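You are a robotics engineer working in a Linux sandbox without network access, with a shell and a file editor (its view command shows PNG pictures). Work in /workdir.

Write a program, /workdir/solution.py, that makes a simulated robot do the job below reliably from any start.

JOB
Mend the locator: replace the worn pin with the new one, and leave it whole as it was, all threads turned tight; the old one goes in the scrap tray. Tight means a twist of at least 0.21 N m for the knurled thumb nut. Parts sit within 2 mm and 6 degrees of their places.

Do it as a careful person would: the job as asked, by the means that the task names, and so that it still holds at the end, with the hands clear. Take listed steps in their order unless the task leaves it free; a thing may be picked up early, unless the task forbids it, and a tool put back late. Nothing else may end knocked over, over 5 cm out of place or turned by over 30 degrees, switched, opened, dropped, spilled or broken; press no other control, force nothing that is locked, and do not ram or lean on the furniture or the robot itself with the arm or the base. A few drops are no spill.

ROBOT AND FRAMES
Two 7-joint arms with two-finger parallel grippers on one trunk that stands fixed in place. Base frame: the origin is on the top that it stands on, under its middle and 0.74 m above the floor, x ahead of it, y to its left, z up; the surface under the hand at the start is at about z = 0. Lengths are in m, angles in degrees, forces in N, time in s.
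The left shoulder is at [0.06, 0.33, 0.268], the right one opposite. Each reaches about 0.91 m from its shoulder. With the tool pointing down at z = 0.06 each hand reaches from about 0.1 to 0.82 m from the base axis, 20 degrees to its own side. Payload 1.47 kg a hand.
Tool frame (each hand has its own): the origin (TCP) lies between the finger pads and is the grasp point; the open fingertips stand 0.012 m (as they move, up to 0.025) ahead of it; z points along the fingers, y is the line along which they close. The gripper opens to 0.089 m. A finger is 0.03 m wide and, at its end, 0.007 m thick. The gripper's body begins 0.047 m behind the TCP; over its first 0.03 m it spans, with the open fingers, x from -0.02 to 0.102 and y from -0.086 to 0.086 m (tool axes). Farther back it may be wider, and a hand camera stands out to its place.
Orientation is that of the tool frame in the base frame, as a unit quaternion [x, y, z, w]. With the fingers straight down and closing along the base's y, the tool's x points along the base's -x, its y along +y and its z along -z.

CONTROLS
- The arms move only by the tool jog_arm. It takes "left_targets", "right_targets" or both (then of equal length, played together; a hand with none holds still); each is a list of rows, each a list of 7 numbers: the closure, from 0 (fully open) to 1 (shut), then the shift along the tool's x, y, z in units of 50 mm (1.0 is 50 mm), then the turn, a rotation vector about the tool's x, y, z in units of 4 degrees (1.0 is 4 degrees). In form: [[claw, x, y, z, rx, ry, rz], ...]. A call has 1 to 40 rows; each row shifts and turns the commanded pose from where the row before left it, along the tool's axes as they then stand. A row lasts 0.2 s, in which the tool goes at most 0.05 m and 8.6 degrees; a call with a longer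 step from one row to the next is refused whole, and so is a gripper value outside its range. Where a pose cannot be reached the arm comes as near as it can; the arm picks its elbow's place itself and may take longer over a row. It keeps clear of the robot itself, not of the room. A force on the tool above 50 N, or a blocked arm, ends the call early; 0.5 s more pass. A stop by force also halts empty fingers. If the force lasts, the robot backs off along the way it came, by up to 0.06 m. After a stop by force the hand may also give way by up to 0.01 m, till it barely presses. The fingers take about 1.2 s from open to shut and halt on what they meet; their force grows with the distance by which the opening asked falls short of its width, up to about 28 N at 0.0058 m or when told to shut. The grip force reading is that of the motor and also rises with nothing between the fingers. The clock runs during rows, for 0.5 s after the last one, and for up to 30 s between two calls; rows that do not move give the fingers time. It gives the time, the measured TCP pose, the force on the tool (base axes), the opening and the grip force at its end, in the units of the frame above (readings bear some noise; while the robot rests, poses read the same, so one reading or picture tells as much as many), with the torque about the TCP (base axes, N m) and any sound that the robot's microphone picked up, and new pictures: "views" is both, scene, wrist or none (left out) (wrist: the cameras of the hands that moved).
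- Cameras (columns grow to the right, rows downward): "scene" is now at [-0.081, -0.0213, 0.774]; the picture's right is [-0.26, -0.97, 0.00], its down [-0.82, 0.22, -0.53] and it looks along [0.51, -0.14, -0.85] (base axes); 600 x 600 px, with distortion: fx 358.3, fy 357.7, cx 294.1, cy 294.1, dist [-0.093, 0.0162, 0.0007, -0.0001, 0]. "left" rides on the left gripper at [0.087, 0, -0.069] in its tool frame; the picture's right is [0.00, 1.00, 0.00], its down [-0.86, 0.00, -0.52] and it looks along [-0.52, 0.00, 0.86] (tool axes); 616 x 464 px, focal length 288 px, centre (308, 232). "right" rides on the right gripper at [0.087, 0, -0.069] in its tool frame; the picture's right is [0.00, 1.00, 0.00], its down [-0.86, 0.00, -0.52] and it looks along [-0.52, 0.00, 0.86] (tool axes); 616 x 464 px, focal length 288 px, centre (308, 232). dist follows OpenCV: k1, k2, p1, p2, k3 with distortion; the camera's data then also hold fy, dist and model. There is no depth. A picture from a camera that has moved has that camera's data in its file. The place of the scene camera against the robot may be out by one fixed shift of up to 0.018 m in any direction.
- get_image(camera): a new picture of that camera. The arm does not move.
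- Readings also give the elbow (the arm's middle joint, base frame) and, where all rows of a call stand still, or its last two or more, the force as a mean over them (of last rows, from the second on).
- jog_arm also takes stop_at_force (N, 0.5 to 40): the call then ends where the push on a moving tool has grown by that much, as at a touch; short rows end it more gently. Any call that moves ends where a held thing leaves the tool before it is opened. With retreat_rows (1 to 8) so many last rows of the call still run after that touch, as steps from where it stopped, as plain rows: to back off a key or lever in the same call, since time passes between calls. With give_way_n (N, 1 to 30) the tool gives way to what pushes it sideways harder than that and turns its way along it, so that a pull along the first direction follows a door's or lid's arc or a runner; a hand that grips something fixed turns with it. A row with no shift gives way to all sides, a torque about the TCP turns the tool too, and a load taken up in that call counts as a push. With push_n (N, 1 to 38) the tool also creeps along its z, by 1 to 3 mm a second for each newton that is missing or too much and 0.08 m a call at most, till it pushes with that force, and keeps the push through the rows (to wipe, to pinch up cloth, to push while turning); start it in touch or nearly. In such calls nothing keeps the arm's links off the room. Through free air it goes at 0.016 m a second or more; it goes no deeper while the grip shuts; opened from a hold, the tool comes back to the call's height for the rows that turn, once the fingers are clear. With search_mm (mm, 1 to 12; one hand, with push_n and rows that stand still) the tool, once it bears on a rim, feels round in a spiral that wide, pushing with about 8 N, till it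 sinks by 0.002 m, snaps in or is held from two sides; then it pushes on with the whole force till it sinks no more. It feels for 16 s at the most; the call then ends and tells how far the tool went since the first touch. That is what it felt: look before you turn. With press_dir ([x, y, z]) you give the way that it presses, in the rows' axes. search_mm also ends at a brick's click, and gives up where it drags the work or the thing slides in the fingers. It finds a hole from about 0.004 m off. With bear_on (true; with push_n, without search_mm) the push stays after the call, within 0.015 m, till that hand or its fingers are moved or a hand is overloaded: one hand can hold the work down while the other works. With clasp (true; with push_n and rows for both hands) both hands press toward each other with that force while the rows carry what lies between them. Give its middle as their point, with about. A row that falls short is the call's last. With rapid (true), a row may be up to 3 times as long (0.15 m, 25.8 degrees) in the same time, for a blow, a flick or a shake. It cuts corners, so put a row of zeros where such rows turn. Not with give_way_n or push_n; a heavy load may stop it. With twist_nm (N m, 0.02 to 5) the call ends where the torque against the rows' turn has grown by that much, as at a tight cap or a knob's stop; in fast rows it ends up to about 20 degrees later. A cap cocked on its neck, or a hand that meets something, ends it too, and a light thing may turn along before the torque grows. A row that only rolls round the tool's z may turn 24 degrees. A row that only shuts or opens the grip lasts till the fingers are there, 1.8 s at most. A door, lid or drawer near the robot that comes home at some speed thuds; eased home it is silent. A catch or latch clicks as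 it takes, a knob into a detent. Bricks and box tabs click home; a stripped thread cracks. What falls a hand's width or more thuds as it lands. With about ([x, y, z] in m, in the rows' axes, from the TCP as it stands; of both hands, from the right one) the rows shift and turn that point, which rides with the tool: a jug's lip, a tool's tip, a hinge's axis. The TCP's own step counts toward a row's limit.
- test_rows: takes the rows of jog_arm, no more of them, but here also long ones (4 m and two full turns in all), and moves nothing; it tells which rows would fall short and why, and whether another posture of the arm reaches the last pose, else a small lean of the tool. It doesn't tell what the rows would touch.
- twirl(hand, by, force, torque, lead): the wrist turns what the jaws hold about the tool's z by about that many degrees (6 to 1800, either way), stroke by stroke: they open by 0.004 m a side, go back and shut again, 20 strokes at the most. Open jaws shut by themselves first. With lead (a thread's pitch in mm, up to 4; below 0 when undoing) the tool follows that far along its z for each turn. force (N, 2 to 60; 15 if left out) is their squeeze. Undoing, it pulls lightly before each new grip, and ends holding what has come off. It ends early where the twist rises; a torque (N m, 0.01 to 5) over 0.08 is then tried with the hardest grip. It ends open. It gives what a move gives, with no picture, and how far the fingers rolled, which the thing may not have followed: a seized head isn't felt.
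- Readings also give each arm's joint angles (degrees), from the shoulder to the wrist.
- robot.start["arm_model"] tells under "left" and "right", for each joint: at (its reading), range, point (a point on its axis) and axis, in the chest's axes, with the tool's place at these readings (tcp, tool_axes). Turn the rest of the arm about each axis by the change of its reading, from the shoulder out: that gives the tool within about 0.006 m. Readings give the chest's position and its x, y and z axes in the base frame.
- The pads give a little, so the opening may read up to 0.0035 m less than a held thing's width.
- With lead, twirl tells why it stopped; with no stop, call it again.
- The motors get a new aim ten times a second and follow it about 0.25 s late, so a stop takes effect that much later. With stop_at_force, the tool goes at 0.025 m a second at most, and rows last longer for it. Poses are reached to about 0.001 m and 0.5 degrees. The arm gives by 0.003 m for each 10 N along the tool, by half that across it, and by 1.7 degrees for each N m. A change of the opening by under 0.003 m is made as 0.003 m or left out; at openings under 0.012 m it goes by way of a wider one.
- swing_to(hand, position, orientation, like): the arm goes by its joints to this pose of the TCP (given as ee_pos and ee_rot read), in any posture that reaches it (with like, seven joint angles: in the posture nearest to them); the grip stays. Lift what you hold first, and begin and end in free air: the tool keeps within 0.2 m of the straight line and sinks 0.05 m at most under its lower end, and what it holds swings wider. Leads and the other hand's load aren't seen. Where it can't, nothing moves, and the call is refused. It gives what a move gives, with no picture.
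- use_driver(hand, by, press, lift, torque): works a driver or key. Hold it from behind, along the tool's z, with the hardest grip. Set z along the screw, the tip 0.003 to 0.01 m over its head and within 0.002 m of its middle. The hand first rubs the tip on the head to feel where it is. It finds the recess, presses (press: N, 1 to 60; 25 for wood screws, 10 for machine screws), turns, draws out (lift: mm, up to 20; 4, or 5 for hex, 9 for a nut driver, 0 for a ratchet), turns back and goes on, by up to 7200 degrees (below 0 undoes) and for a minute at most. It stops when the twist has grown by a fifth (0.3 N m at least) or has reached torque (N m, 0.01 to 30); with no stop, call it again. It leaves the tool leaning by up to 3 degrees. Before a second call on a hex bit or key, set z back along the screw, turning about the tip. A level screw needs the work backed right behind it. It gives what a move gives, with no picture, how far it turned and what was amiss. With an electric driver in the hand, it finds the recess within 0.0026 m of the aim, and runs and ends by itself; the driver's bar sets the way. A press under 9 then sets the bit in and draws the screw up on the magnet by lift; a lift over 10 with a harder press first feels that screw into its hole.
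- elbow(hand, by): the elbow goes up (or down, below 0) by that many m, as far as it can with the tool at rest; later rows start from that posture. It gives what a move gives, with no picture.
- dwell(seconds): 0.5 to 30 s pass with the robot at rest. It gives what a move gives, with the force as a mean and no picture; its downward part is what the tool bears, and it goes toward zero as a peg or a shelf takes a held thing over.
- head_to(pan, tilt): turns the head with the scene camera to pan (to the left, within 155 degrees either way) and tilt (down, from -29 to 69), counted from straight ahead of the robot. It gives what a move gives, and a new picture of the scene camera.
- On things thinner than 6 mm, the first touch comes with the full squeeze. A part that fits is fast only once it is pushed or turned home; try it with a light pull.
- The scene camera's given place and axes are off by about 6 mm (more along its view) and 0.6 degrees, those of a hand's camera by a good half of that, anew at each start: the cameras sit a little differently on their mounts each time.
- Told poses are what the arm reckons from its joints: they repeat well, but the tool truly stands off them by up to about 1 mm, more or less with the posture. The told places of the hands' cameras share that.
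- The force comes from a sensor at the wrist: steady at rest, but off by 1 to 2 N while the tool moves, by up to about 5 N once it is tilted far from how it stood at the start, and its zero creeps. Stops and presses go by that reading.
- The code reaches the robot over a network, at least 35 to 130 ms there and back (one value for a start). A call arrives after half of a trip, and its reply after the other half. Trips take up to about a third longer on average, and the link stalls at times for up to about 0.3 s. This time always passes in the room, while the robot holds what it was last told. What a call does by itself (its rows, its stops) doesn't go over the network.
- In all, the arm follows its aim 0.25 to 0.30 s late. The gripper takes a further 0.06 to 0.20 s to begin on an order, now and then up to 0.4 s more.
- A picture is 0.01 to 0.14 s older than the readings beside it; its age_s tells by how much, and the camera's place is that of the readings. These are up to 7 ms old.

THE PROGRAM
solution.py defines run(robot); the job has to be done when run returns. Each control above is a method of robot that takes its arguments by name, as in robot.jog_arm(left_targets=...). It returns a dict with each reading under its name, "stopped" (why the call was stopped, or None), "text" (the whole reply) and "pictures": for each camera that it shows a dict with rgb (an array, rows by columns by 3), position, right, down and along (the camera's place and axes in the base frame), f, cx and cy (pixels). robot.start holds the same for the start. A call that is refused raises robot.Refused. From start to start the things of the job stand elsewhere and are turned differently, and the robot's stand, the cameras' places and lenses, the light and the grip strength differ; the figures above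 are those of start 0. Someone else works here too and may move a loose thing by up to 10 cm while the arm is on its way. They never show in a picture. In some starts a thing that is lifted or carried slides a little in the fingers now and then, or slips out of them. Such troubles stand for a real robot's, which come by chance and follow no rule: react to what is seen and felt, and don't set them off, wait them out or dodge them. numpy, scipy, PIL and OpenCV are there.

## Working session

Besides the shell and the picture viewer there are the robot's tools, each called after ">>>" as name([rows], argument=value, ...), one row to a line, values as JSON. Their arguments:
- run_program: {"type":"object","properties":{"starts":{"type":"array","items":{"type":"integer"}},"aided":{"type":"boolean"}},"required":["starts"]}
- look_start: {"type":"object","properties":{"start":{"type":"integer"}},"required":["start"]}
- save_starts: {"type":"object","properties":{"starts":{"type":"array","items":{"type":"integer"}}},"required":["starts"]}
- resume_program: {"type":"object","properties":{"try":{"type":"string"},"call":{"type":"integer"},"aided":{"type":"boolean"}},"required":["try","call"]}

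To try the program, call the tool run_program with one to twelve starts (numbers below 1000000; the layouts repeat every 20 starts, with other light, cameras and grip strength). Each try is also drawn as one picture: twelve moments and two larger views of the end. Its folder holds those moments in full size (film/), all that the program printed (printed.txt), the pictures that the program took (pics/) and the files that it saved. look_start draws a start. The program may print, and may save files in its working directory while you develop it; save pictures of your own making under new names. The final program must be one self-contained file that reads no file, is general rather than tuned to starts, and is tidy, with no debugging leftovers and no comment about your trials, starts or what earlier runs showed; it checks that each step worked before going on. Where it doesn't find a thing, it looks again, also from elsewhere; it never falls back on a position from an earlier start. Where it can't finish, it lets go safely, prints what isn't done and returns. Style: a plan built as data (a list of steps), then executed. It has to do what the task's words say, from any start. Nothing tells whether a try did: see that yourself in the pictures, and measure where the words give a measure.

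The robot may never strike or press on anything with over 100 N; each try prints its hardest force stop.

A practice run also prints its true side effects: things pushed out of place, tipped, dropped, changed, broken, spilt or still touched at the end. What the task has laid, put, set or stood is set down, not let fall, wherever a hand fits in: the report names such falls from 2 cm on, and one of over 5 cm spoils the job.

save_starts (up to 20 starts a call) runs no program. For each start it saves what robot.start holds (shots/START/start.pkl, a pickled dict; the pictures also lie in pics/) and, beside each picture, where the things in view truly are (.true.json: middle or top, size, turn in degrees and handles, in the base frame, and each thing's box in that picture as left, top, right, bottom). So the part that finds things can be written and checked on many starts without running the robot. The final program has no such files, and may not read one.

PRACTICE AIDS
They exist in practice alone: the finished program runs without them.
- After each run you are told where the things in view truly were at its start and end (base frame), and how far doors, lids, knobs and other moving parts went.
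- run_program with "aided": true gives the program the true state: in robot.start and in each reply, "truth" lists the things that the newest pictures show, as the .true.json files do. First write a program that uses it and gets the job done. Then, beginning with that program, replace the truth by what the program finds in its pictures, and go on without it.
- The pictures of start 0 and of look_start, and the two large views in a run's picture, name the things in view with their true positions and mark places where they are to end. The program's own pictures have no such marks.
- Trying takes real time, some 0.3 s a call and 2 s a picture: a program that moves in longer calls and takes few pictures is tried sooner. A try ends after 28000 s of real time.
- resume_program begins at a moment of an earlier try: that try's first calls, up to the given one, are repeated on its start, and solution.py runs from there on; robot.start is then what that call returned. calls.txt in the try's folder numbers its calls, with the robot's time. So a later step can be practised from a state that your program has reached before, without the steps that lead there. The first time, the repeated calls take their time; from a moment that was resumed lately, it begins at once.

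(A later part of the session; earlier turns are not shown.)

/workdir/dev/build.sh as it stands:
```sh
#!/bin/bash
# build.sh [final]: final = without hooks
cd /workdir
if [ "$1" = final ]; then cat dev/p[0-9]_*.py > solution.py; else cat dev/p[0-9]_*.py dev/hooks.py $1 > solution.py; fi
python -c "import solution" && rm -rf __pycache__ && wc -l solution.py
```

```bash
cd /workdir && sed -n 1,400p dev/p4_job.py
```

```text
# ---------------------------------------------------------------- the job

SURVEY_STATIONS = [(0.46, 0.36, 180), (0.46, 0.04, 180), (0.30, 0.02, 0), (0.30, 0.36, 0)]   # x, y outward, roll
STUDY_STATIONS = [(0.03, 0, 0.27, -130, 0), (0, 0, 0.205, -130, 0), (0, 0.03, 0.21, -40, 0),   # x, y, z, wrist, tilt
                  (0.04, -0.04, 0.25, -40, 20), (0, 0, 0.205, 50, 0), (0.02, 0.03, 0.23, 110, 0)]
GRASP_TILTS = (0, 15, -15, 30, -30, -45, 45, 60)
TABLE_TILTS = (-33, 63)
VIEW_RANGE = (0.22, 0.5)
STROKE, STROKE_Z, STROKE_OPENING = 280, 0.1655, 0.035
TIGHT, FIRM = 0.21, 0.33
NUT_AIMS = [radius * turn("z", bearing)[:, 0] for radius, spacing in ((0, 360), (0.0008, 90), (0.0016, 45))
            for bearing in range(0, 360, spacing)]

Grasp = namedtuple("Grasp", "hand stance opening")


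class Job:
    """What is known about the bench, and the skills that the plan is made of."""

    def __init__(self, robot):
        self.robot, self.hands = robot, [Hand(robot, "right"), Hand(robot, "left")]
        self.chart = Chart()
        self.locator = self.tray = self.holder = None
        self.tightened = set()
        self.parts = new_parts()

    # ------------------------------------------------------------ getting about

    def heights(self, without=None):
        """The chart, with the things whose places are known drawn in."""
        heights = self.chart.carved_heights()
        heights[self.chart.by_robot] = heights[self.chart.by_robot].clip(0, 0.002)
        resting = [part for part in self.parts.values() if part.pose and not part.hand and not part.lost]
        fixed = [(pieces, pose) for pieces, pose in
                 ((FIXTURE, self.locator), ([HOLDER], self.holder), (TRAY.pieces, self.tray)) if pose]
        for pieces, pose in fixed:
            heights[self.chart.footprint(apply(pose, pieces[0]), 0.025)] = 0
        for part in resting:
            heights[self.chart.footprint(apply(part.pose, part.corners), 0.015)] = 0
        loose = [(part.shape.pieces, part.pose) for part in resting if part is not without]
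        for pieces, pose in fixed + [(ROBOT, placed(0, 0, 0))] + loose:
            for piece in pieces:
                points = apply(pose, piece)
                heights = np.maximum(heights, self.chart.footprint(points) * points[:, 2].max())
            if pose is self.tray:
                heights[self.chart.footprint(apply(pose, TRAY_INSIDE), 0.005)] = TRAY_FLOOR
        return heights

    def cloud(self, hand):
        """Points of the gripper and of what it holds, in the tool frame."""
        points = gripper_cloud(hand.opening)
        if hand.part:
            points = np.r_[points, apply(hand.part.grip, hand.part.body)]
        return points

    def route(self, hand, goal):
        """Stances that lead to the goal: up, across over whatever stands between, and down."""
        heights, cloud = ndimage.maximum_filter(self.heights(), 5), self.cloud(hand)
        start, end = np.hstack(hand.stance), np.hstack(goal)
        count = int(max(np.linalg.norm((end - start)[:2]) / 0.035, np.linalg.norm((end - start)[3:]) / 15)) + 2
        stances = [Stance(state[:3], *state[3:]) for state in np.linspace(start, end, count)]
        levels = np.array([stance.at[2] for stance in stances])
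        need = levels + [0.015 - self.chart.headroom(heights, cloud, stance) for stance in stances]
        need = np.maximum(ndimage.maximum_filter1d(need, 3), levels)
        need = np.minimum(np.maximum.accumulate(need), np.maximum.accumulate(need[::-1])[::-1]).clip(0, 0.42)
        return [stance._replace(at=at_height(stance.at, z)) for stance, z in zip(stances, need)] + [goal]

    def can_get_to(self, hand, goal):
        """Whether the arm reaches the goal from above; a hand at work is first taken out of the way."""
        if hand.reach(goal.at) > 0.78:
            return False
        self.make_way(hand)
        route = self.route(hand, goal)
        return hand.can_follow(route[:-2:max(1, len(route) // 8)] + route[-2:])

    def travel(self, hand, goal, within=0.012):
        self.make_way(hand)
        hand.parked = False
        hand.glide(*self.route(hand, goal), within=within)

    def hands_for(self, point):
        """The hands, that one first which is best placed to work at a point; the one already at work is preferred."""
        return sorted(self.hands, key=lambda hand: abs(hand.reach(point) - 0.42) + 0.15 * hand.parked)

    def make_way(self, hand):
        for other in self.hands:
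            if other is not hand or hand.fell_short or hand.is_wound_up and not hand.part:
                self.park(other)

    def park(self, hand):
        spot = np.array([0.28, -0.48 * hand.side, 0.36])
        stance = Stance(spot, hand.roll_at(spot, -100), 0)
        if not hand.parked and not hand.is_wound_up:
            hand.glide(*self.route(hand, stance), within=0.05)
        if hand.is_wound_up:
            hand.unwind(stance)
        hand.parked = True

    def above(self, hand, stance, gap=0.018):
        """The stance, raised until the tool is that far over everything under it."""
        headroom = self.chart.headroom(ndimage.maximum_filter(self.heights(), 5), self.cloud(hand), stance)
        return raised(stance, max(gap - headroom, 0))

    # ------------------------------------------------------------ finding things

    def look(self, hand):
        view = hand.look()
        self.chart.carve(view)
        return view

    def scan(self, hand):
        """Views of the bench from high up, on this hand's side."""
        for x, y, roll in SURVEY_STATIONS:
            self.travel(hand, Stance(np.array([x, -y * hand.side, 0.38]), roll * hand.side, 0), within=0.05)
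            yield self.look(hand)

    def survey(self):
        """Finds the locator and the tray, and lets each hand measure the locator for itself."""
        self.locator = None
        views = [view for hand in self.hands for view in self.scan(hand)]
        rests = [placed(0, 0, 0, yaw) for yaw in range(0, 180, 10)]
        matches = sorted((match for view in views for match in view.spot(NUT_PAIR, rests)), key=lambda m: -m.score)
        if not matches or matches[0].score < 0.6:
            raise Trouble("the locator was not found")
        self.note_locator(matches[0].pose)
        for hand in self.hands[::-1]:
            views += self.study(hand)
        self.chart.clear()
        for view in views:
            self.chart.carve(view)
        self.note_locator(self.hands[0].locator)
        if not self.spot_tray(views):
            raise Trouble("the scrap tray was not found")
        self.note_new_pin(views)

    def note_locator(self, pose):
        self.locator = pose
        for part in self.parts.values():
            if part.seated:
                part.pose = compose(pose, part.seat)

    def study(self, hand):
        """Looks at the locator from several sides, to measure both it and how the camera sits."""
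        views = []
        for x, y, z, wrist, tilt in STUDY_STATIONS:
            roll = hand.roll_at(self.locator.at, wrist)
            self.travel(hand, Stance(at_height(self.locator.at, z) + attitude(roll) @ [x, y, 0], roll, tilt))
            views.append(self.look(hand))
        share, hand.locator = calibrate(views, self.locator)
        if share < 0.65:
            raise Trouble(f"the {hand.name} camera does not see the locator clearly")
        return views

    def spot_tray(self, views):
        """Finds the tray in whichever view shows it best; False if none does."""
        rests = [placed(0, 0, 0, yaw) for yaw in range(0, 180, 15)]
        matches = [(match, view) for view in views for match in view.spot(TRAY, rests)[:1] if match.score > 0.3]
        return any(self.confirm_tray(view, match.pose) for match, view in sorted(matches, key=lambda m: -m[0].score))

    def confirm_tray(self, view, rough):
        change, share = fit(lambda change: [(view, TRAY, slid(rough, change), [])], [0.02, 0.02, 10], (24, 12, 6, 4))
        if share > 0.5:
            self.tray = slid(rough, change)
        return share > 0.5

    def find_tray(self, hand):
        """Measures the tray anew from where the hand is; looks round for it if it is no longer there."""
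        view = self.look(hand)
        if not (self.confirm_tray(view, self.tray) or self.spot_tray([view])
                or any(self.spot_tray([view]) for view in self.scan(hand))):
            raise Trouble("the scrap tray was not found")
        return view

    def note_new_pin(self, views):
        """The new pin stands in its holder where most views agree on it."""
        pin, rest = self.parts["new pin"], placed(0, 0, HOLDER_FLOOR)
        head = Shape("brass", PIN_PIECES[:2])
        matches = [match for view in views for match in view.spot(head, [rest])[:2] if match.score > 0.5]
        agreement = [sum(other.score for other in matches if np.linalg.norm(other.pose.at - match.pose.at) < 0.008)
                     for match in matches]
        pin.lost = not matches or max(agreement) < 2
        pin.pose = placed(*self.locator.at) if pin.lost else matches[int(np.argmax(agreement))].pose
        self.holder = None if pin.lost else placed(*pin.pose.at[:2], 0)

    def confirm(self, view, part):
        """Measures a part anew near where it is thought to rest; False if it is not there."""
        start, is_round = part.pose, not part.is_bar and abs(part.pose.axes[2, 2]) > 0.8

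        def moved(change):
            return nudged(slid(start, change), [0, 0, change[3], 0, 0, 0])

        change, share = fit(lambda change: [(view, part.shape, moved(change), [])],
                            [0.005, 0.005, 0.01 if is_round else 5, 0.001 if part.is_bar else 0.0003], (12, 6, 3, 2))
        if share < part.clarity or view.overlap(part.shape, moved(change)) < 0.6:
            return False
        part.pose = slid(start, change)
        return True

    def sightings(self, views, part):
        """Places at which the part may lie in these views, best first."""
        heights, found = self.heights(without=part), []
        rests = list(part.rests(0.0, part.flat)) + ([placed(0, 0, HOLDER_FLOOR)] if part.shape is NEW_PIN else [])
        for score, pose in sorted((m for view in views for m in view.spot(part.shape, rests)), key=lambda m: -m.score):
            middle = apply(pose, part.corners).mean(axis=0)
            if (score > 0.35 and all(np.linalg.norm(middle - other) > 0.025 for _, other in found)
                    and self.chart.lookup(heights, middle) < 0.1 and self.chart.is_on_table(middle)
                    and self.is_vacant(part, pose)):
                found.append((score + overlap_in(views, part, pose), middle))
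        return [middle for _, middle in sorted(found, key=lambda pair: -pair[0])]

    def views_round(self, point, height, wrists):
        """Views of a place from several sides. The hand stays clear of the robot's trunk and of the back wall."""
        over, views = np.array([np.clip(point[0], *VIEW_RANGE), point[1], point[2] + height]), []
        for hand in self.hands_for(over):
            for wrist in sorted(wrists, key=lambda wrist: abs(hand.roll_at(over, wrist) - hand.roll)):
                stance = self.above(hand, Stance(over, hand.roll_at(over, wrist), 0))
                if self.can_get_to(hand, stance):
                    self.travel(hand, stance)
                    views.append(self.look(hand))
            if len(views) > 1:
                break
        return views

    def likely_places(self, part):
        """Where to look for a part: round the place where it was last, then all over the bench."""
        last, top = apply(part.pose, part.hold), at_height(self.locator.at, POST_TOP)
        if np.linalg.norm((last - top)[:2]) < 0.1 and last[2] > POST_TOP:
            yield top
        yield from self.sightings(self.views_round(at_height(last, 0), 0.27, (-110, 30)), part)[:2]
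        yield from (at_height(last, 0), top)
        for hand in self.hands:
            yield from self.sightings(list(self.scan(hand)), part)[:3]
        yield self.tray.at

    def search(self, part):
        """Looks for a part until it is found and measured."""
        part.lost, part.seated, tried = True, False, []
        for point in self.likely_places(part):
            if all(np.linalg.norm(point - other) > 0.04 for other in tried):
                tried.append(point)
                if self.examine(part, point):
                    return
        raise Trouble(f"the {part.name} was not found")

    def examine(self, part, point):
        """Looks closely at a place; True if the part is near it, in whichever pose."""
        views = self.views_round(point, 0.12, (-125, -10, 105))
        if np.linalg.norm(point - self.tray.at) < 0.15:
            self.spot_tray(views)
        share, pose = measure(views, part, point, self.levels_at(point, part), lambda at: self.is_vacant(part, at))
        if len(views) < 2 or share < part.clarity:
            return False
        end_for_end = part.is_bar and pose.axes[:, 0] @ part.pose.axes[:, 0] < 0 and abs(pose.axes[2, 2]) > 0.99
        part.pose, part.lost = slid(pose, [0, 0, 180 * end_for_end]), False
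        ends = apply(compose(invert(compose(self.locator, part.seat)), pose), [[0, 0, 0], [0, 0, 0.02]])
        part.seated = np.abs(ends - [[0, 0, 0], [0, 0, 0.02]]).max() < 0.002
        if part.shape is NEW_PIN and lean_of(pose) < 10 and abs(pose.at[2] - HOLDER_FLOOR) < 0.002:
            self.holder = placed(*pose.at[:2], 0)
        return True

    def is_vacant(self, part, pose):
        """False if the part's twin, the other nut, is known to be at this place."""
        return all(np.linalg.norm(apply(other.pose, other.hold) - apply(pose, part.hold)) > 0.02
                   for other in self.parts.values()
                   if other is not part and other.shape is part.shape and not other.hand and not other.lost)

    def levels_at(self, point, part):
        """The heights of what a part at this place may rest on."""
        heights = self.heights(without=part)
        levels = {0.0, *heights[np.linalg.norm(self.chart.cells - point[:2], axis=-1) < 0.03].round(3)}
        if point[2] >= POST_TOP:
            levels |= {part.seat.at[2], STUD_TOP}
        if part.shape is NEW_PIN:
            levels.add(HOLDER_FLOOR)
        return sorted(level for level in levels if level <= STUD_TOP)

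    # ------------------------------------------------------------ taking and leaving

    def resting_tilts(self, part, grip):
        """The tilts in which a part so gripped can be left: (quarter turns from how it is wanted, tilt).

        The worn pin is wanted lying; it is laid down at a slope, foot first.
        """
        turns = ((0, 70), (0, -70), (1, 0)) if part.shape is WORN_PIN else ((0, 0), (1, 90), (1, -90), (2, 180))
        least = -50 if part.shape is NEW_PIN else -22 if part.shape is WORN_PIN else TABLE_TILTS[0]
        tilts = [(lack, wrap(upright_tilt(grip) + by)) for lack, by in turns]
        return sorted((pair for pair in tilts if least <= pair[1] <= TABLE_TILTS[1]), key=lambda p: (p[0], abs(p[1])))

    def grasps(self, part, pose):
        """The ways to take a part that lies in this pose without touching anything else, best first."""
        heights, options, tip = self.heights(without=part), [], fingertip(part.width)
        widened = ndimage.maximum_filter(heights, 5)
        clouds = {gap: gripper_cloud(part.width, part.width + gap) for gap in (0.02, 0.009)}
        body, goal = body_cloud(FULL_OPENING), (self.tray if part.shape is WORN_PIN else self.locator).at
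        square = 90 - heading(pose.axes[:, 1]) if part.is_bar else -heading(pose.axes[:, 2])
        is_round = not part.is_bar and abs(pose.axes[2, 2]) > 0.8
        period = 15 if is_round or part.is_nut else 180
        shifts = (0,) if not part.is_bar or part.seated else () if is_banked(pose) else (0, 0.028, -0.028)
        for hand, tilt, shift in product(self.hands, GRASP_TILTS, shifts):
            hold = apply(pose, part.hold + [shift, 0, 0])
            for order, roll in enumerate(hand.rolls_like(0 if is_round else square, hold, period)):
                stance = Stance(hold - (tip - part.depth) * attitude(roll, tilt)[:, 2], roll, tilt)
                shorts = {gap: max(0.0019 - self.chart.headroom(heights, clouds[gap], stance), 0) for gap in clouds}
                gap = min(shorts, key=shorts.get)
                stance = raised(stance, shorts[gap])
                drop = part.depth * np.cos(np.radians(tilt)) + 0.015 * abs(np.sin(np.radians(tilt))) - shorts[gap]
                endings = self.resting_tilts(part, compose(invert(pose_of(stance)), pose))
                if drop < 0.003 or not endings or hand.reach(hold) > 0.76:
                    continue
                if any(name == hand.name and abs(r - roll) < 40 and t == tilt for name, r, t in part.bad_grasps):
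                    continue
                stretch = max(abs(hand.reach(hold) - 0.44) - 0.16, 0) + max(hand.reach(goal) - 0.6, 0)
                cost = (200 * endings[0][0] + max(abs(endings[0][1]), abs(tilt)) + 3000 * (shorts[gap] + abs(shift))
                        + order * period / 30 + 15 * (part.is_bar and self.is_back_to_front(part, hand, roll))
                        + 10 * (self.chart.headroom(widened, body, stance) < 0.005)
                        + 10 * (self.chart.headroom(widened, clouds[gap], stance) < 0) + 20 * (gap < 0.02)
                        + 20 * (hand.side < 0) + 400 * stretch + 25 * hand.is_cramped(stance)
                        + 30 * (not is_round) * abs(wrap(roll - square, 180)))
                options.append((cost, Grasp(hand, stance, part.width + gap)))
        return [grasp for _, grasp in sorted(options, key=lambda option: option[0])]

    def is_back_to_front(self, part, hand, roll):
        """Whether a bar so taken needs the more awkward roll to go on the locator the way round that it was."""
        easy = hand.rolls_like(-heading(self.locator.axes[:, 0]), self.locator.at, 180)[0]
        return abs(wrap(roll + heading(part.pose.axes[:, 0]) - heading(self.locator.axes[:, 0]) - easy)) > 90

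    def approach(self, part):
        """Brings an open hand over the part; gives the hand and the stance in which to take it."""
        for _ in range(4):
            if part.lost:
                self.search(part)
            grasps = (grasp for grasp in self.grasps(part, part.pose)[:25] if self.can_get_to(grasp.hand, grasp.stance))
            hand, stance, opening = next(grasps, Grasp(None, None, None))
            if not hand:
                self.draw_out(part)
                continue
            part.bad_grasps.append((hand.name, stance.roll, stance.tilt))
            hand.open_to(opening)
            self.travel(hand, self.above(hand, stance))
            before = part.pose
            if part.seated:
                part.pose = compose(hand.locator, part.seat)
            elif not self.confirm(self.look(hand), part):
                part.lost = True
                continue
            change = compose(part.pose, invert(before))
            return hand, Stance(apply(change, stance.at), stance.roll - heading(change.axes[:, 0]), stance.tilt)
        raise Trouble(f"the {part.name} is not where it seemed to be")

    def freeing_shifts(self, part):
        """Shifts, shortest first, that bring a part to where it can be taken, or that tip a bar off its edge."""
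        heights, body = self.heights(without=part), apply(part.pose, part.body)
        if part.is_bar and is_banked(part.pose):
            yield from (length * turn("z", heading(part.pose.axes[:, 2]))[:, 0] for length in (-0.045, 0.045))
        for length, bearing in product((0.02, 0.04, 0.07, 0.10, 0.14), range(0, 360, 30)):
            shift = length * turn("z", bearing)[:, 0]
            clashes = [np.sum(self.chart.lookup(heights, body + share * shift) > body[:, 2] + 0.005)
                       for share in np.linspace(0, 1, 9)]
            if max(clashes) == clashes[0] and self.grasps(part, slid(part.pose, shift)):
                yield shift

    def drags(self, part):
        """Hands, stances and shifts with which shut fingertips on a part can free it and touch nothing else."""
        heights, cloud = self.heights(without=part), gripper_cloud(0)
        length = np.array([0.04, 0, 0] if part.is_bar else [0, 0, 0.03 * part.is_pin])
        touches = np.unique(apply(part.pose, part.body.mean(axis=0) + np.outer((-1, 0, 1), length)), axis=0)
        for shift in self.freeing_shifts(part):
            touches = sorted(touches, key=lambda touch: -touch @ shift)
            for touch, tilt, hand in product(touches, (0, -25, 25, 45, -45), self.hands_for(touches[0])):
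                for roll in hand.rolls_like(0, touch, 30):
                    tool = cloud @ attitude(roll, tilt).T
                    tip = tool[tool[:, 2] < tool[:, 2].min() + 0.001].mean(axis=0)
                    stroke = [Stance(touch - tip + share * shift, roll, tilt) for share in np.linspace(0, 1, 9)]
                    if all(self.chart.headroom(heights, cloud, stance) > 0 for stance in stroke):
                        yield hand, stroke[0], shift

    def is_in_tray(self, part):
        middle = apply(part.pose, part.body.mean(axis=0))
        return np.all(np.abs(apply(invert(self.tray), middle))[:2] < TRAY_INSIDE.max(axis=0)[:2])

    def draw_out(self, part):
        """Drags a part on the table that cannot be taken where and as it lies. It has to be looked for afterwards."""
        is_lying = part.pose.at[2] < 0.06 and not (part.is_pin and lean_of(part.pose) < 10)
        can_slide = is_lying and not self.is_in_tray(part)
        drags = (drag for drag in islice(self.drags(part), 25 * can_slide) if self.can_get_to(*drag[:2]))
        hand, stance, shift = next(drags, (None, None, None))
        if hand:
            hand.open_to(0)
            self.travel(hand, self.above(hand, stance))
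            if hand.feel(stance.at[2] - hand.aim.at[2] - 0.003, 3):
                hand.drag(shift)
        part.lost, part.bad_grasps = not part.seated, []
        if not hand:
            raise Trouble(f"no hand can get at the {part.name}")

    def take(self, part):
        """Grips a part and lifts it clear."""
        hand, stance = self.approach(part)
```

```bash
cd /workdir && sed -n 400,800p dev/p4_job.py
```

```text
        hand, stance = self.approach(part)
        hand.settle(stance._replace(at=at_height(stance.at, hand.aim.at[2])), 0.0008)
        if hand.feel(stance.at[2] - hand.aim.at[2], 5, 0.005) and hand.pose.at[2] > stance.at[2] + 0.003:
            raise Trouble(f"the fingers met something on their way to the {part.name}")
        hand.settle(stance, 0.0008)
        hand.open_to(0)
        if abs(hand.opening - part.width + 0.001) > 0.004:
            raise part.astray("is not between the fingers")
        self.note_grip(hand, part, part.pose)
        lift = self.above(hand, hand.stance).at[2] - hand.aim.at[2]
        if hand.feel(lift, 20, 0.005):
            raise Trouble(f"the {part.name} sticks")
        part.seated = False
        self.check_grip(part)

    def note_grip(self, hand, part, pose):
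        """Works out how a part that stood at this pose lies in the jaws that have just shut on it."""
        grip = compose(invert(hand.pose), pose)
        if part.is_bar:
            across = grip.axes[:, 1] * np.sign(grip.axes[1, 1])
            squaring = np.degrees(np.cross(across, [0, 1, 0]))
        else:
            squaring = np.degrees(np.cross(grip.axes[:, 2], grip.axes[:, 2] * [1, 0, 1]))
        part.grip = nudged(grip, [0, -apply(grip, part.hold)[1], 0, *squaring], part.hold)
        part.hand, hand.part, part.bad_grasps = hand, part, []
        if not part.is_bar and not part.seated:
            part.grip, _ = held_pose(self.look(hand), part, fresh=True)

    def check_grip(self, part):
        """Makes sure that the part is still held, and measures how it has slid; False if that is not seen well."""
        if part.hand.opening < part.width - 0.006:
            raise Trouble(f"the {part.name} slipped out of the fingers")
        view = self.look(part.hand)
        grip, share = held_pose(view, part)
        pose = compose(view.tool, grip)
        is_clear = shows_bore(view, pose) if part.is_nut and lean_of(pose) < 20 else share > part.clarity
        if is_clear:
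            part.grip = grip
        return is_clear

    def insist_on_grip(self, part):
        if not self.check_grip(part):
            self.set_down(part)
            raise part.astray("did not sit properly in the fingers")

    def stance_for(self, part, point, roll, tilt):
        """The stance that brings the held part's foot over the point, and its lowest edge to the point's height."""
        pose = compose(Pose(attitude(roll, tilt), np.zeros(3)), part.grip)
        return Stance(point - at_height(pose.at, apply(pose, part.corners)[:, 2].min()), roll, tilt)

    def foot(self, part):
        """The height of the held part's lowest edge."""
        return apply(compose(part.hand.pose, part.grip), part.corners)[:, 2].min()

    def let_go(self, part):
        hand = part.hand
        part.pose, part.hand, hand.part = compose(hand.pose, part.grip), None, None
        hand.open_to(part.width + (0.007 if part.is_nut and part.seated else 0.016))
        hand.glide(self.above(hand, hand.stance), step=0.015)

    def free_spots(self, part):
        """Places on the table with room for the part and the hand, best first."""
        hand, heights, cells = part.hand, self.heights(), self.chart.cells
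        room = ndimage.distance_transform_edt(heights < 0.002) * Chart.CELL - np.abs(part.corners[:, :2]).max()
        space = ndimage.distance_transform_edt(heights < 0.06) * Chart.CELL
        brink = ndimage.distance_transform_edt(~self.chart.beside_table()) * Chart.CELL
        score = (2 * np.minimum(space, 0.21) + 3 * np.minimum(room, 0.06) + 1.5 * np.minimum(brink, 0.12)
                 - 0.25 * np.linalg.norm(cells - self.locator.at[:2], axis=-1) - 3 * np.maximum(0.25 - cells[..., 0], 0)
                 - 3 * np.maximum(np.abs(hand.reach(cells) - 0.44) - 0.12, 0))
        score[room < 0.015] = -np.inf
        for _ in range(20):
            best = np.unravel_index(score.argmax(), score.shape)
            if np.isfinite(score[best]):
                yield np.r_[cells[best], 0]
            score[np.linalg.norm(cells - cells[best], axis=-1) < 0.05] = -np.inf

    def landing(self, part, stances):
        """The first of the stances for leaving the part that is clear and in reach."""
        heights, body = ndimage.maximum_filter(self.heights(), 3), body_cloud(part.width + 0.03)
        for stance in sorted(stances, key=part.hand.is_cramped):
            if self.chart.headroom(heights, body, stance) > 0.002 and self.can_get_to(part.hand, raised(stance, 0.003)):
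                return stance
        raise Trouble(f"there is no place to leave the {part.name}")

    def lower(self, part, level):
        """Lowers the held part until it or the fingers touch, and lets go."""
        self.check_grip(part)
        part.hand.feel(level - 0.012 - self.foot(part), 3)
        if self.foot(part) > level + 0.014:
            raise Trouble(f"something is in the way under the {part.name}")
        self.let_go(part)
        part.pose = laid(part, part.pose, level)

    def set_down(self, part, swing=0):
        """Leaves the held part on a free place of the table, as near to upright as it can, turned by about `swing`."""
        hand, spots = part.hand, list(self.free_spots(part))
        tilts = [tilt for _, tilt in self.resting_tilts(part, part.grip) if tilt >= TABLE_TILTS[0]] + [0]
        stance = self.landing(part, (
            self.stance_for(part, point, roll, tilt) for tilt, point in product(tilts, spots) for roll in
            sorted(hand.rolls_like(hand.roll, point, 45), key=lambda roll: abs(wrap(roll - hand.roll - swing)))))
        self.travel(hand, raised(stance, 0.015))
        self.lower(part, 0.0)
        part.lost = not self.confirm(self.look(hand), part)

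    def fetch(self, part):
        """Ends with the part held so that it can be fitted; rights it on the table if need be."""
        for swing in (0, 0, 180, 90, -90):
            if not part.hand:
                self.take(part)
            lack, tilt = (self.resting_tilts(part, part.grip) + [(1, 0)])[0]
            aside, slant = (0.012, 6) if part.is_bar else (0.002, 3)
            if lack == 0 and (part.is_pin or abs(apply(part.grip, part.hold)[0]) < aside and abs(tilt) < slant):
                return tilt
            self.set_down(part, swing)
        raise Trouble(f"the {part.name} could not be taken squarely")

    # ------------------------------------------------------------ nuts

    def grip_nut(self, nut, wrist):
        """Grips a nut on its stud with the wrist wound that far in the way of tightening.

        Gives the hand, and the twist that its wrist read with the jaws still open.
        """
        hand = self.hands_for(self.locator.at)[0]
        axis = apply(hand.locator, nut.seat.at)
        stance = Stance(at_height(axis, STROKE_Z), hand.roll_at(axis, wrist * hand.side), 0)
        hand.open_to(STROKE_OPENING)
        if np.linalg.norm(hand.aim.at - stance.at) > 0.01:
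            self.travel(hand, raised(stance, 0.045)._replace(roll=hand.roll_at(axis, -60)))
            hand.twist(stance.roll - hand.roll)
            hand.settle(raised(stance, 0.025))
            if hand.feel(-0.025, 5):
                raise nut.astray("is not as it should be on its stud")
        else:
            hand.twist(stance.roll - hand.roll)
        hand.settle(stance, 0.0008)
        idle = hand.reading("torque")[2]
        hand.open_to(0)
        if abs(hand.opening - nut.width + 0.001) > 0.004:
            raise nut.astray("is not between the fingers")
        return hand, idle

    def comes_off(self, hand, level):
        """Pulls lightly on the gripped nut, which the tool holds at about this level, until it lifts or holds back."""
        for pull in (0.003, 0.0045, 0.006):
            hand.glide(raised(hand.stance, level + pull - hand.aim.at[2]), step=0.002)
            if hand.pose.at[2] > level + 0.0018:
                return True
            if hand.reading("force")[2] < -2.5:
                break
        return False

    def unscrew(self, nut):
        """Turns a nut off its stud, and ends holding it."""
        for _ in range(14):
            hand, _ = self.grip_nut(nut, STROKE / 2)
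            level = hand.pose.at[2] + PITCH * STROKE / 360
            if hand.twist(-STROKE, -PITCH * STROKE / 360):
                raise Trouble(f"the {nut.name} does not turn")
            if self.comes_off(hand, level):
                axis = apply(hand.locator, nut.seat.at)
                self.note_grip(hand, nut, placed(*axis[:2], THREAD_START + hand.pose.at[2] - level))
                nut.seated = False
                hand.glide(raised(hand.stance, 0.012), step=0.004)
                hand.twist(hand.roll_at(axis, -70) - hand.roll)
                hand.glide(self.above(hand, hand.stance))
                self.check_grip(nut)
                return
        raise Trouble(f"the {nut.name} does not come off")

    def catches(self, hand):
        """Gives the nut that the hand has set on a stud one stroke; True if the thread then holds it."""
        level = hand.pose.at[2] - PITCH * STROKE / 360
        hand.glide(raised(hand.stance, -0.001))
        hand.twist(STROKE, PITCH * STROKE / 360, twist_nm=0.15)
        return not self.comes_off(hand, level)

    def start_nut(self, nut):
        """Sets a held nut on its stud and starts it on the thread; where it does not go, tries a little aside."""
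        hand = nut.hand
        axis = apply(hand.locator, nut.seat.at)
        roll = hand.roll_at(axis, -STROKE / 2 * hand.side)
        self.travel(hand, self.above(hand, self.stance_for(nut, at_height(axis, STUD_TOP), roll, 0)))
        for aside in NUT_AIMS:
            self.insist_on_grip(nut)
            hand.settle(self.stance_for(nut, at_height(axis + aside, STUD_TOP + 0.003), roll, 0))
            hand.feel(THREAD_START - 0.008 - self.foot(nut), 2.5, 0.002)
            if self.foot(nut) < STUD_TOP - 0.001 and self.catches(hand):
                nut.pose, nut.seated, nut.hand, hand.part = compose(self.locator, nut.seat), True, None, None
                hand.open_to(STROKE_OPENING)
                return
            hand.glide(raised(hand.stance, 0.015), step=0.005)
            hand.twist(roll - hand.roll)
        self.set_down(nut)
        raise Trouble(f"the {nut.name} does not catch on its thread")

    def run_down(self, nut):
        """Turns a nut down its stud, stroke by stroke, until the twist rises."""
        for _ in range(14):
            hand, _ = self.grip_nut(nut, -STROKE / 2)
            if hand.twist(STROKE, PITCH * STROKE / 360, twist_nm=0.1):
                return
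        self.unscrew(nut)
        raise Trouble(f"the {nut.name} does not draw tight")

    def tighten(self, nut):
        """Turns a nut on in small steps until the wrist, at rest, feels a firm twist; less will do if the jaws slip."""
        (hand, idle), twist = self.grip_nut(nut, -70), 0.0
        for wanted in [FIRM] * 22 + [TIGHT + 0.05] * 14:
            hand.twist(5 if twist < 0.12 else 3)
            twist = hand.reading("torque")[2] - idle
            if twist >= wanted:
                break
        hand.open_to(STROKE_OPENING)
        hand.glide(raised(hand.stance, 0.045), step=0.015)
        if twist < wanted:
            raise Trouble(f"the {nut.name} is not tight")
        if self.rise(hand, nut) > 0.002:
            self.unscrew(nut)
            raise Trouble(f"the {nut.name} jammed before it was down")

    # ------------------------------------------------------------ steps

    def take_off(self, name):
        """Takes a part off the locator and leaves it on the table."""
        part = self.parts[name]
        if part.lost:
            self.search(part)
        if part.seated and part.is_nut:
            self.unscrew(part)
        elif not part.hand and self.chart.lookup(self.heights(without=part), apply(part.pose, part.body)).any():
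            self.take(part)
        if part.hand:
            self.set_down(part)

    def scrap(self, name):
        """Lays a pin in the scrap tray, unless it is seen to lie there."""
        pin = self.parts[name]
        if pin.hand or pin.seated or not self.shows_in_tray(pin):
            self.hover_over_tray(pin, self.fetch(pin))
            self.lower(pin, TRAY_FLOOR)
            if not self.shows_in_tray(pin):
                raise Trouble(f"the {pin.name} is not seen in the tray")

    def hover_over_tray(self, pin, tilt):
        """Brings the middle of the held pin over that of the tray, along the tray if there is room for the hand."""
        hand = pin.hand
        for _ in range(4):
            tray = self.tray
            rolls = [roll for askew in (0, 30, -30, 60, -60, 90)
                     for roll in hand.rolls_like(askew - heading(tray.axes[:, 0]), tray.at, 180)]
            halves = [attitude(roll, tilt) @ pin.grip.axes[:, 2] * [0.045, 0.045, 0] for roll in rolls]
            stance = self.landing(pin, (self.stance_for(pin, at_height(tray.at, TRAY_FLOOR) - half, roll, tilt)
                                        for roll, half in zip(rolls, halves)))
            self.travel(hand, self.above(hand, stance, 0.04))
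            hover = hand.aim
            self.find_tray(hand)
            if hand.aim is hover and np.abs(apply(self.tray, TRAY_INSIDE) - apply(tray, TRAY_INSIDE)).max() < 0.005:
                return
        raise Trouble("the scrap tray is not where it seemed to be")

    def shows_in_tray(self, pin):
        """Whether a dark patch of the pin's size shows on the tray's floor; if not, the pin counts as lost."""
        hand = self.hands_for(self.tray.at)[0]
        for wrist in (-70, -140, 20):
            stance = Stance(at_height(self.tray.at, 0.16), hand.roll_at(self.tray.at, wrist), 0)
            self.travel(hand, self.above(hand, stance))
            if 0.04 < self.find_tray(hand).share_of("dark", Shape("dark", [TRAY_INSIDE]), self.tray) < 0.2:
                return True
        pin.lost = True
        return False

    def put_on(self, name):
        """Fits the pin, the plate or the block."""
        part = self.parts[name]
        if part.lost:
            self.search(part)
        if not part.seated:
            stance = self.hover_over_seat(part, self.fetch(part))
            self.insist_on_grip(part)
            rim = at_height(compose(part.hand.locator, part.seat).at, PIN_TOP if part.is_bar else POST_TOP)
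            part.hand.settle(self.stance_for(part, rim + 0.003 * UP, stance.roll, upright_tilt(part.grip)))
            self.slide_home(part)
            part.seated = True
            self.let_go(part)
            part.pose = compose(self.locator, part.seat)
        self.check_seat(part)

    def hover_over_seat(self, part, tilt):
        """Brings a held part over the locator, a bar the way round that it was if the arm allows."""
        hand = part.hand
        seat = compose(hand.locator, part.seat)
        if part.is_bar:
            length = attitude(0, tilt) @ part.grip.axes[:, 0]
            rolls = [roll for half in (0, 180) for roll in
                     hand.rolls_like(half + heading(length) - heading(seat.axes[:, 0]), seat.at, 360)]
        else:
            rolls = hand.rolls_like(-heading(seat.axes[:, 0]), seat.at, 180 if abs(tilt) < 6 else 30)
        stance = self.landing(part, (self.stance_for(part, seat.at + 0.002 * UP, roll, tilt) for roll in rolls))
        self.travel(hand, self.above(hand, stance, 0.012))
        return stance

    def slide_home(self, part):
        """Eases the held part down to its seat, groping for the way wherever it catches."""
        hand, level = part.hand, part.seat.at[2]
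        hand.feel(level - 0.003 - self.foot(part), 4)
        for _ in range(3):
            if self.foot(part) > level + 0.0018:
                hand.grope()
        if self.foot(part) > level + 0.0018:
            raise Trouble(f"the {part.name} does not go right down")

    def screw_on(self, name):
        """Screws a nut on and tightens it; one that has been tightened before is only tried again."""
        nut = self.parts[name]
        if not nut.seated:
            self.tightened.discard(nut)
            self.fetch(nut)
            self.start_nut(nut)
        if nut not in self.tightened:
            self.run_down(nut)
        self.tightened.discard(nut)
        self.tighten(nut)
        self.tightened.add(nut)

    def rise(self, hand, part):
        """How far a part on the locator stands over its seat; looks again from other sides if it is not seen well."""
        seat = compose(hand.locator, part.seat)
        others = [(other.shape, compose(hand.locator, other.seat)) for other in self.parts.values()
                  if other.seated and other is not part]
        rises = []
        for wrist in (None, -120, -20, 80):
            if wrist or np.linalg.norm((hand.aim.at - seat.at)[:2]) > 0.05:
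                self.travel(hand, Stance(at_height(seat.at, 0.21), hand.roll_at(seat.at, wrist or -70), 0))
            rise, share = seated_rise(self.look(hand), part, seat, others)
            if share > 0.4:
                if abs(rise) < 0.002:
                    return rise
                rises.append(rise)
        if not rises:
            raise part.astray("is not seen on the locator")
        return np.median(rises)

    def check_seat(self, part):
        if abs(self.rise(self.hands_for(self.locator.at)[0], part)) > 0.002:
            raise part.astray("does not sit down in its place")

    def withdraw(self):
        for hand in self.hands:
            self.park(hand)

    def stand_back(self):
        """Leaves on the table whatever is still held, and takes the hands clear."""
        self.recover()
        for hand in self.hands:
            if hand.part:
                self.set_down(hand.part)
        self.withdraw()

    def recover(self):
        """After trouble: notes what has been lost, lets go of what is stuck, and gets the hands clear."""
        for hand in self.hands:
            part = hand.part
            if part and hand.opening < part.width - 0.006:
                part.pose, part.hand, hand.part = compose(hand.pose, part.grip), None, None
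                part.lost, part.seated = True, False
            if not hand.parked:
                if not hand.part and hand.closure > 0.9:
                    hand.open_to(hand.opening + 0.008)
                hand.adopt_pose()
                if hand.feel(self.above(hand, hand.stance).at[2] - hand.aim.at[2], 20) and hand.part:
                    part.seated, part.lost = part.is_nut, not part.is_nut
                    self.let_go(part)
```

```bash
cd /workdir && dev/build.sh final && python /tmp/lint.py; grep -n "truth\|open(\|pickle\|imwrite\|import " solution.py; cp solution.py dev/final_a.py.txt; md5sum solution.py
```

```text
1587 solution.py
triple blank []
local unused at {'self'}
local unused cloud {'self'}
local unused confirm {'self'}
local unused resting_tilts {'self'}
local unused stance_for {'self'}
local unused foot {'self'}
local unused comes_off {'self'}
6:from collections import namedtuple
7:from itertools import islice, product
9:import cv2
10:import numpy as np
11:from scipy import ndimage
12:from scipy.optimize import approx_fprime, least_squares
13:from scipy.spatial.transform import Rotation
8e8ccf34b8c17fb529c2502103b7d190  solution.py
```

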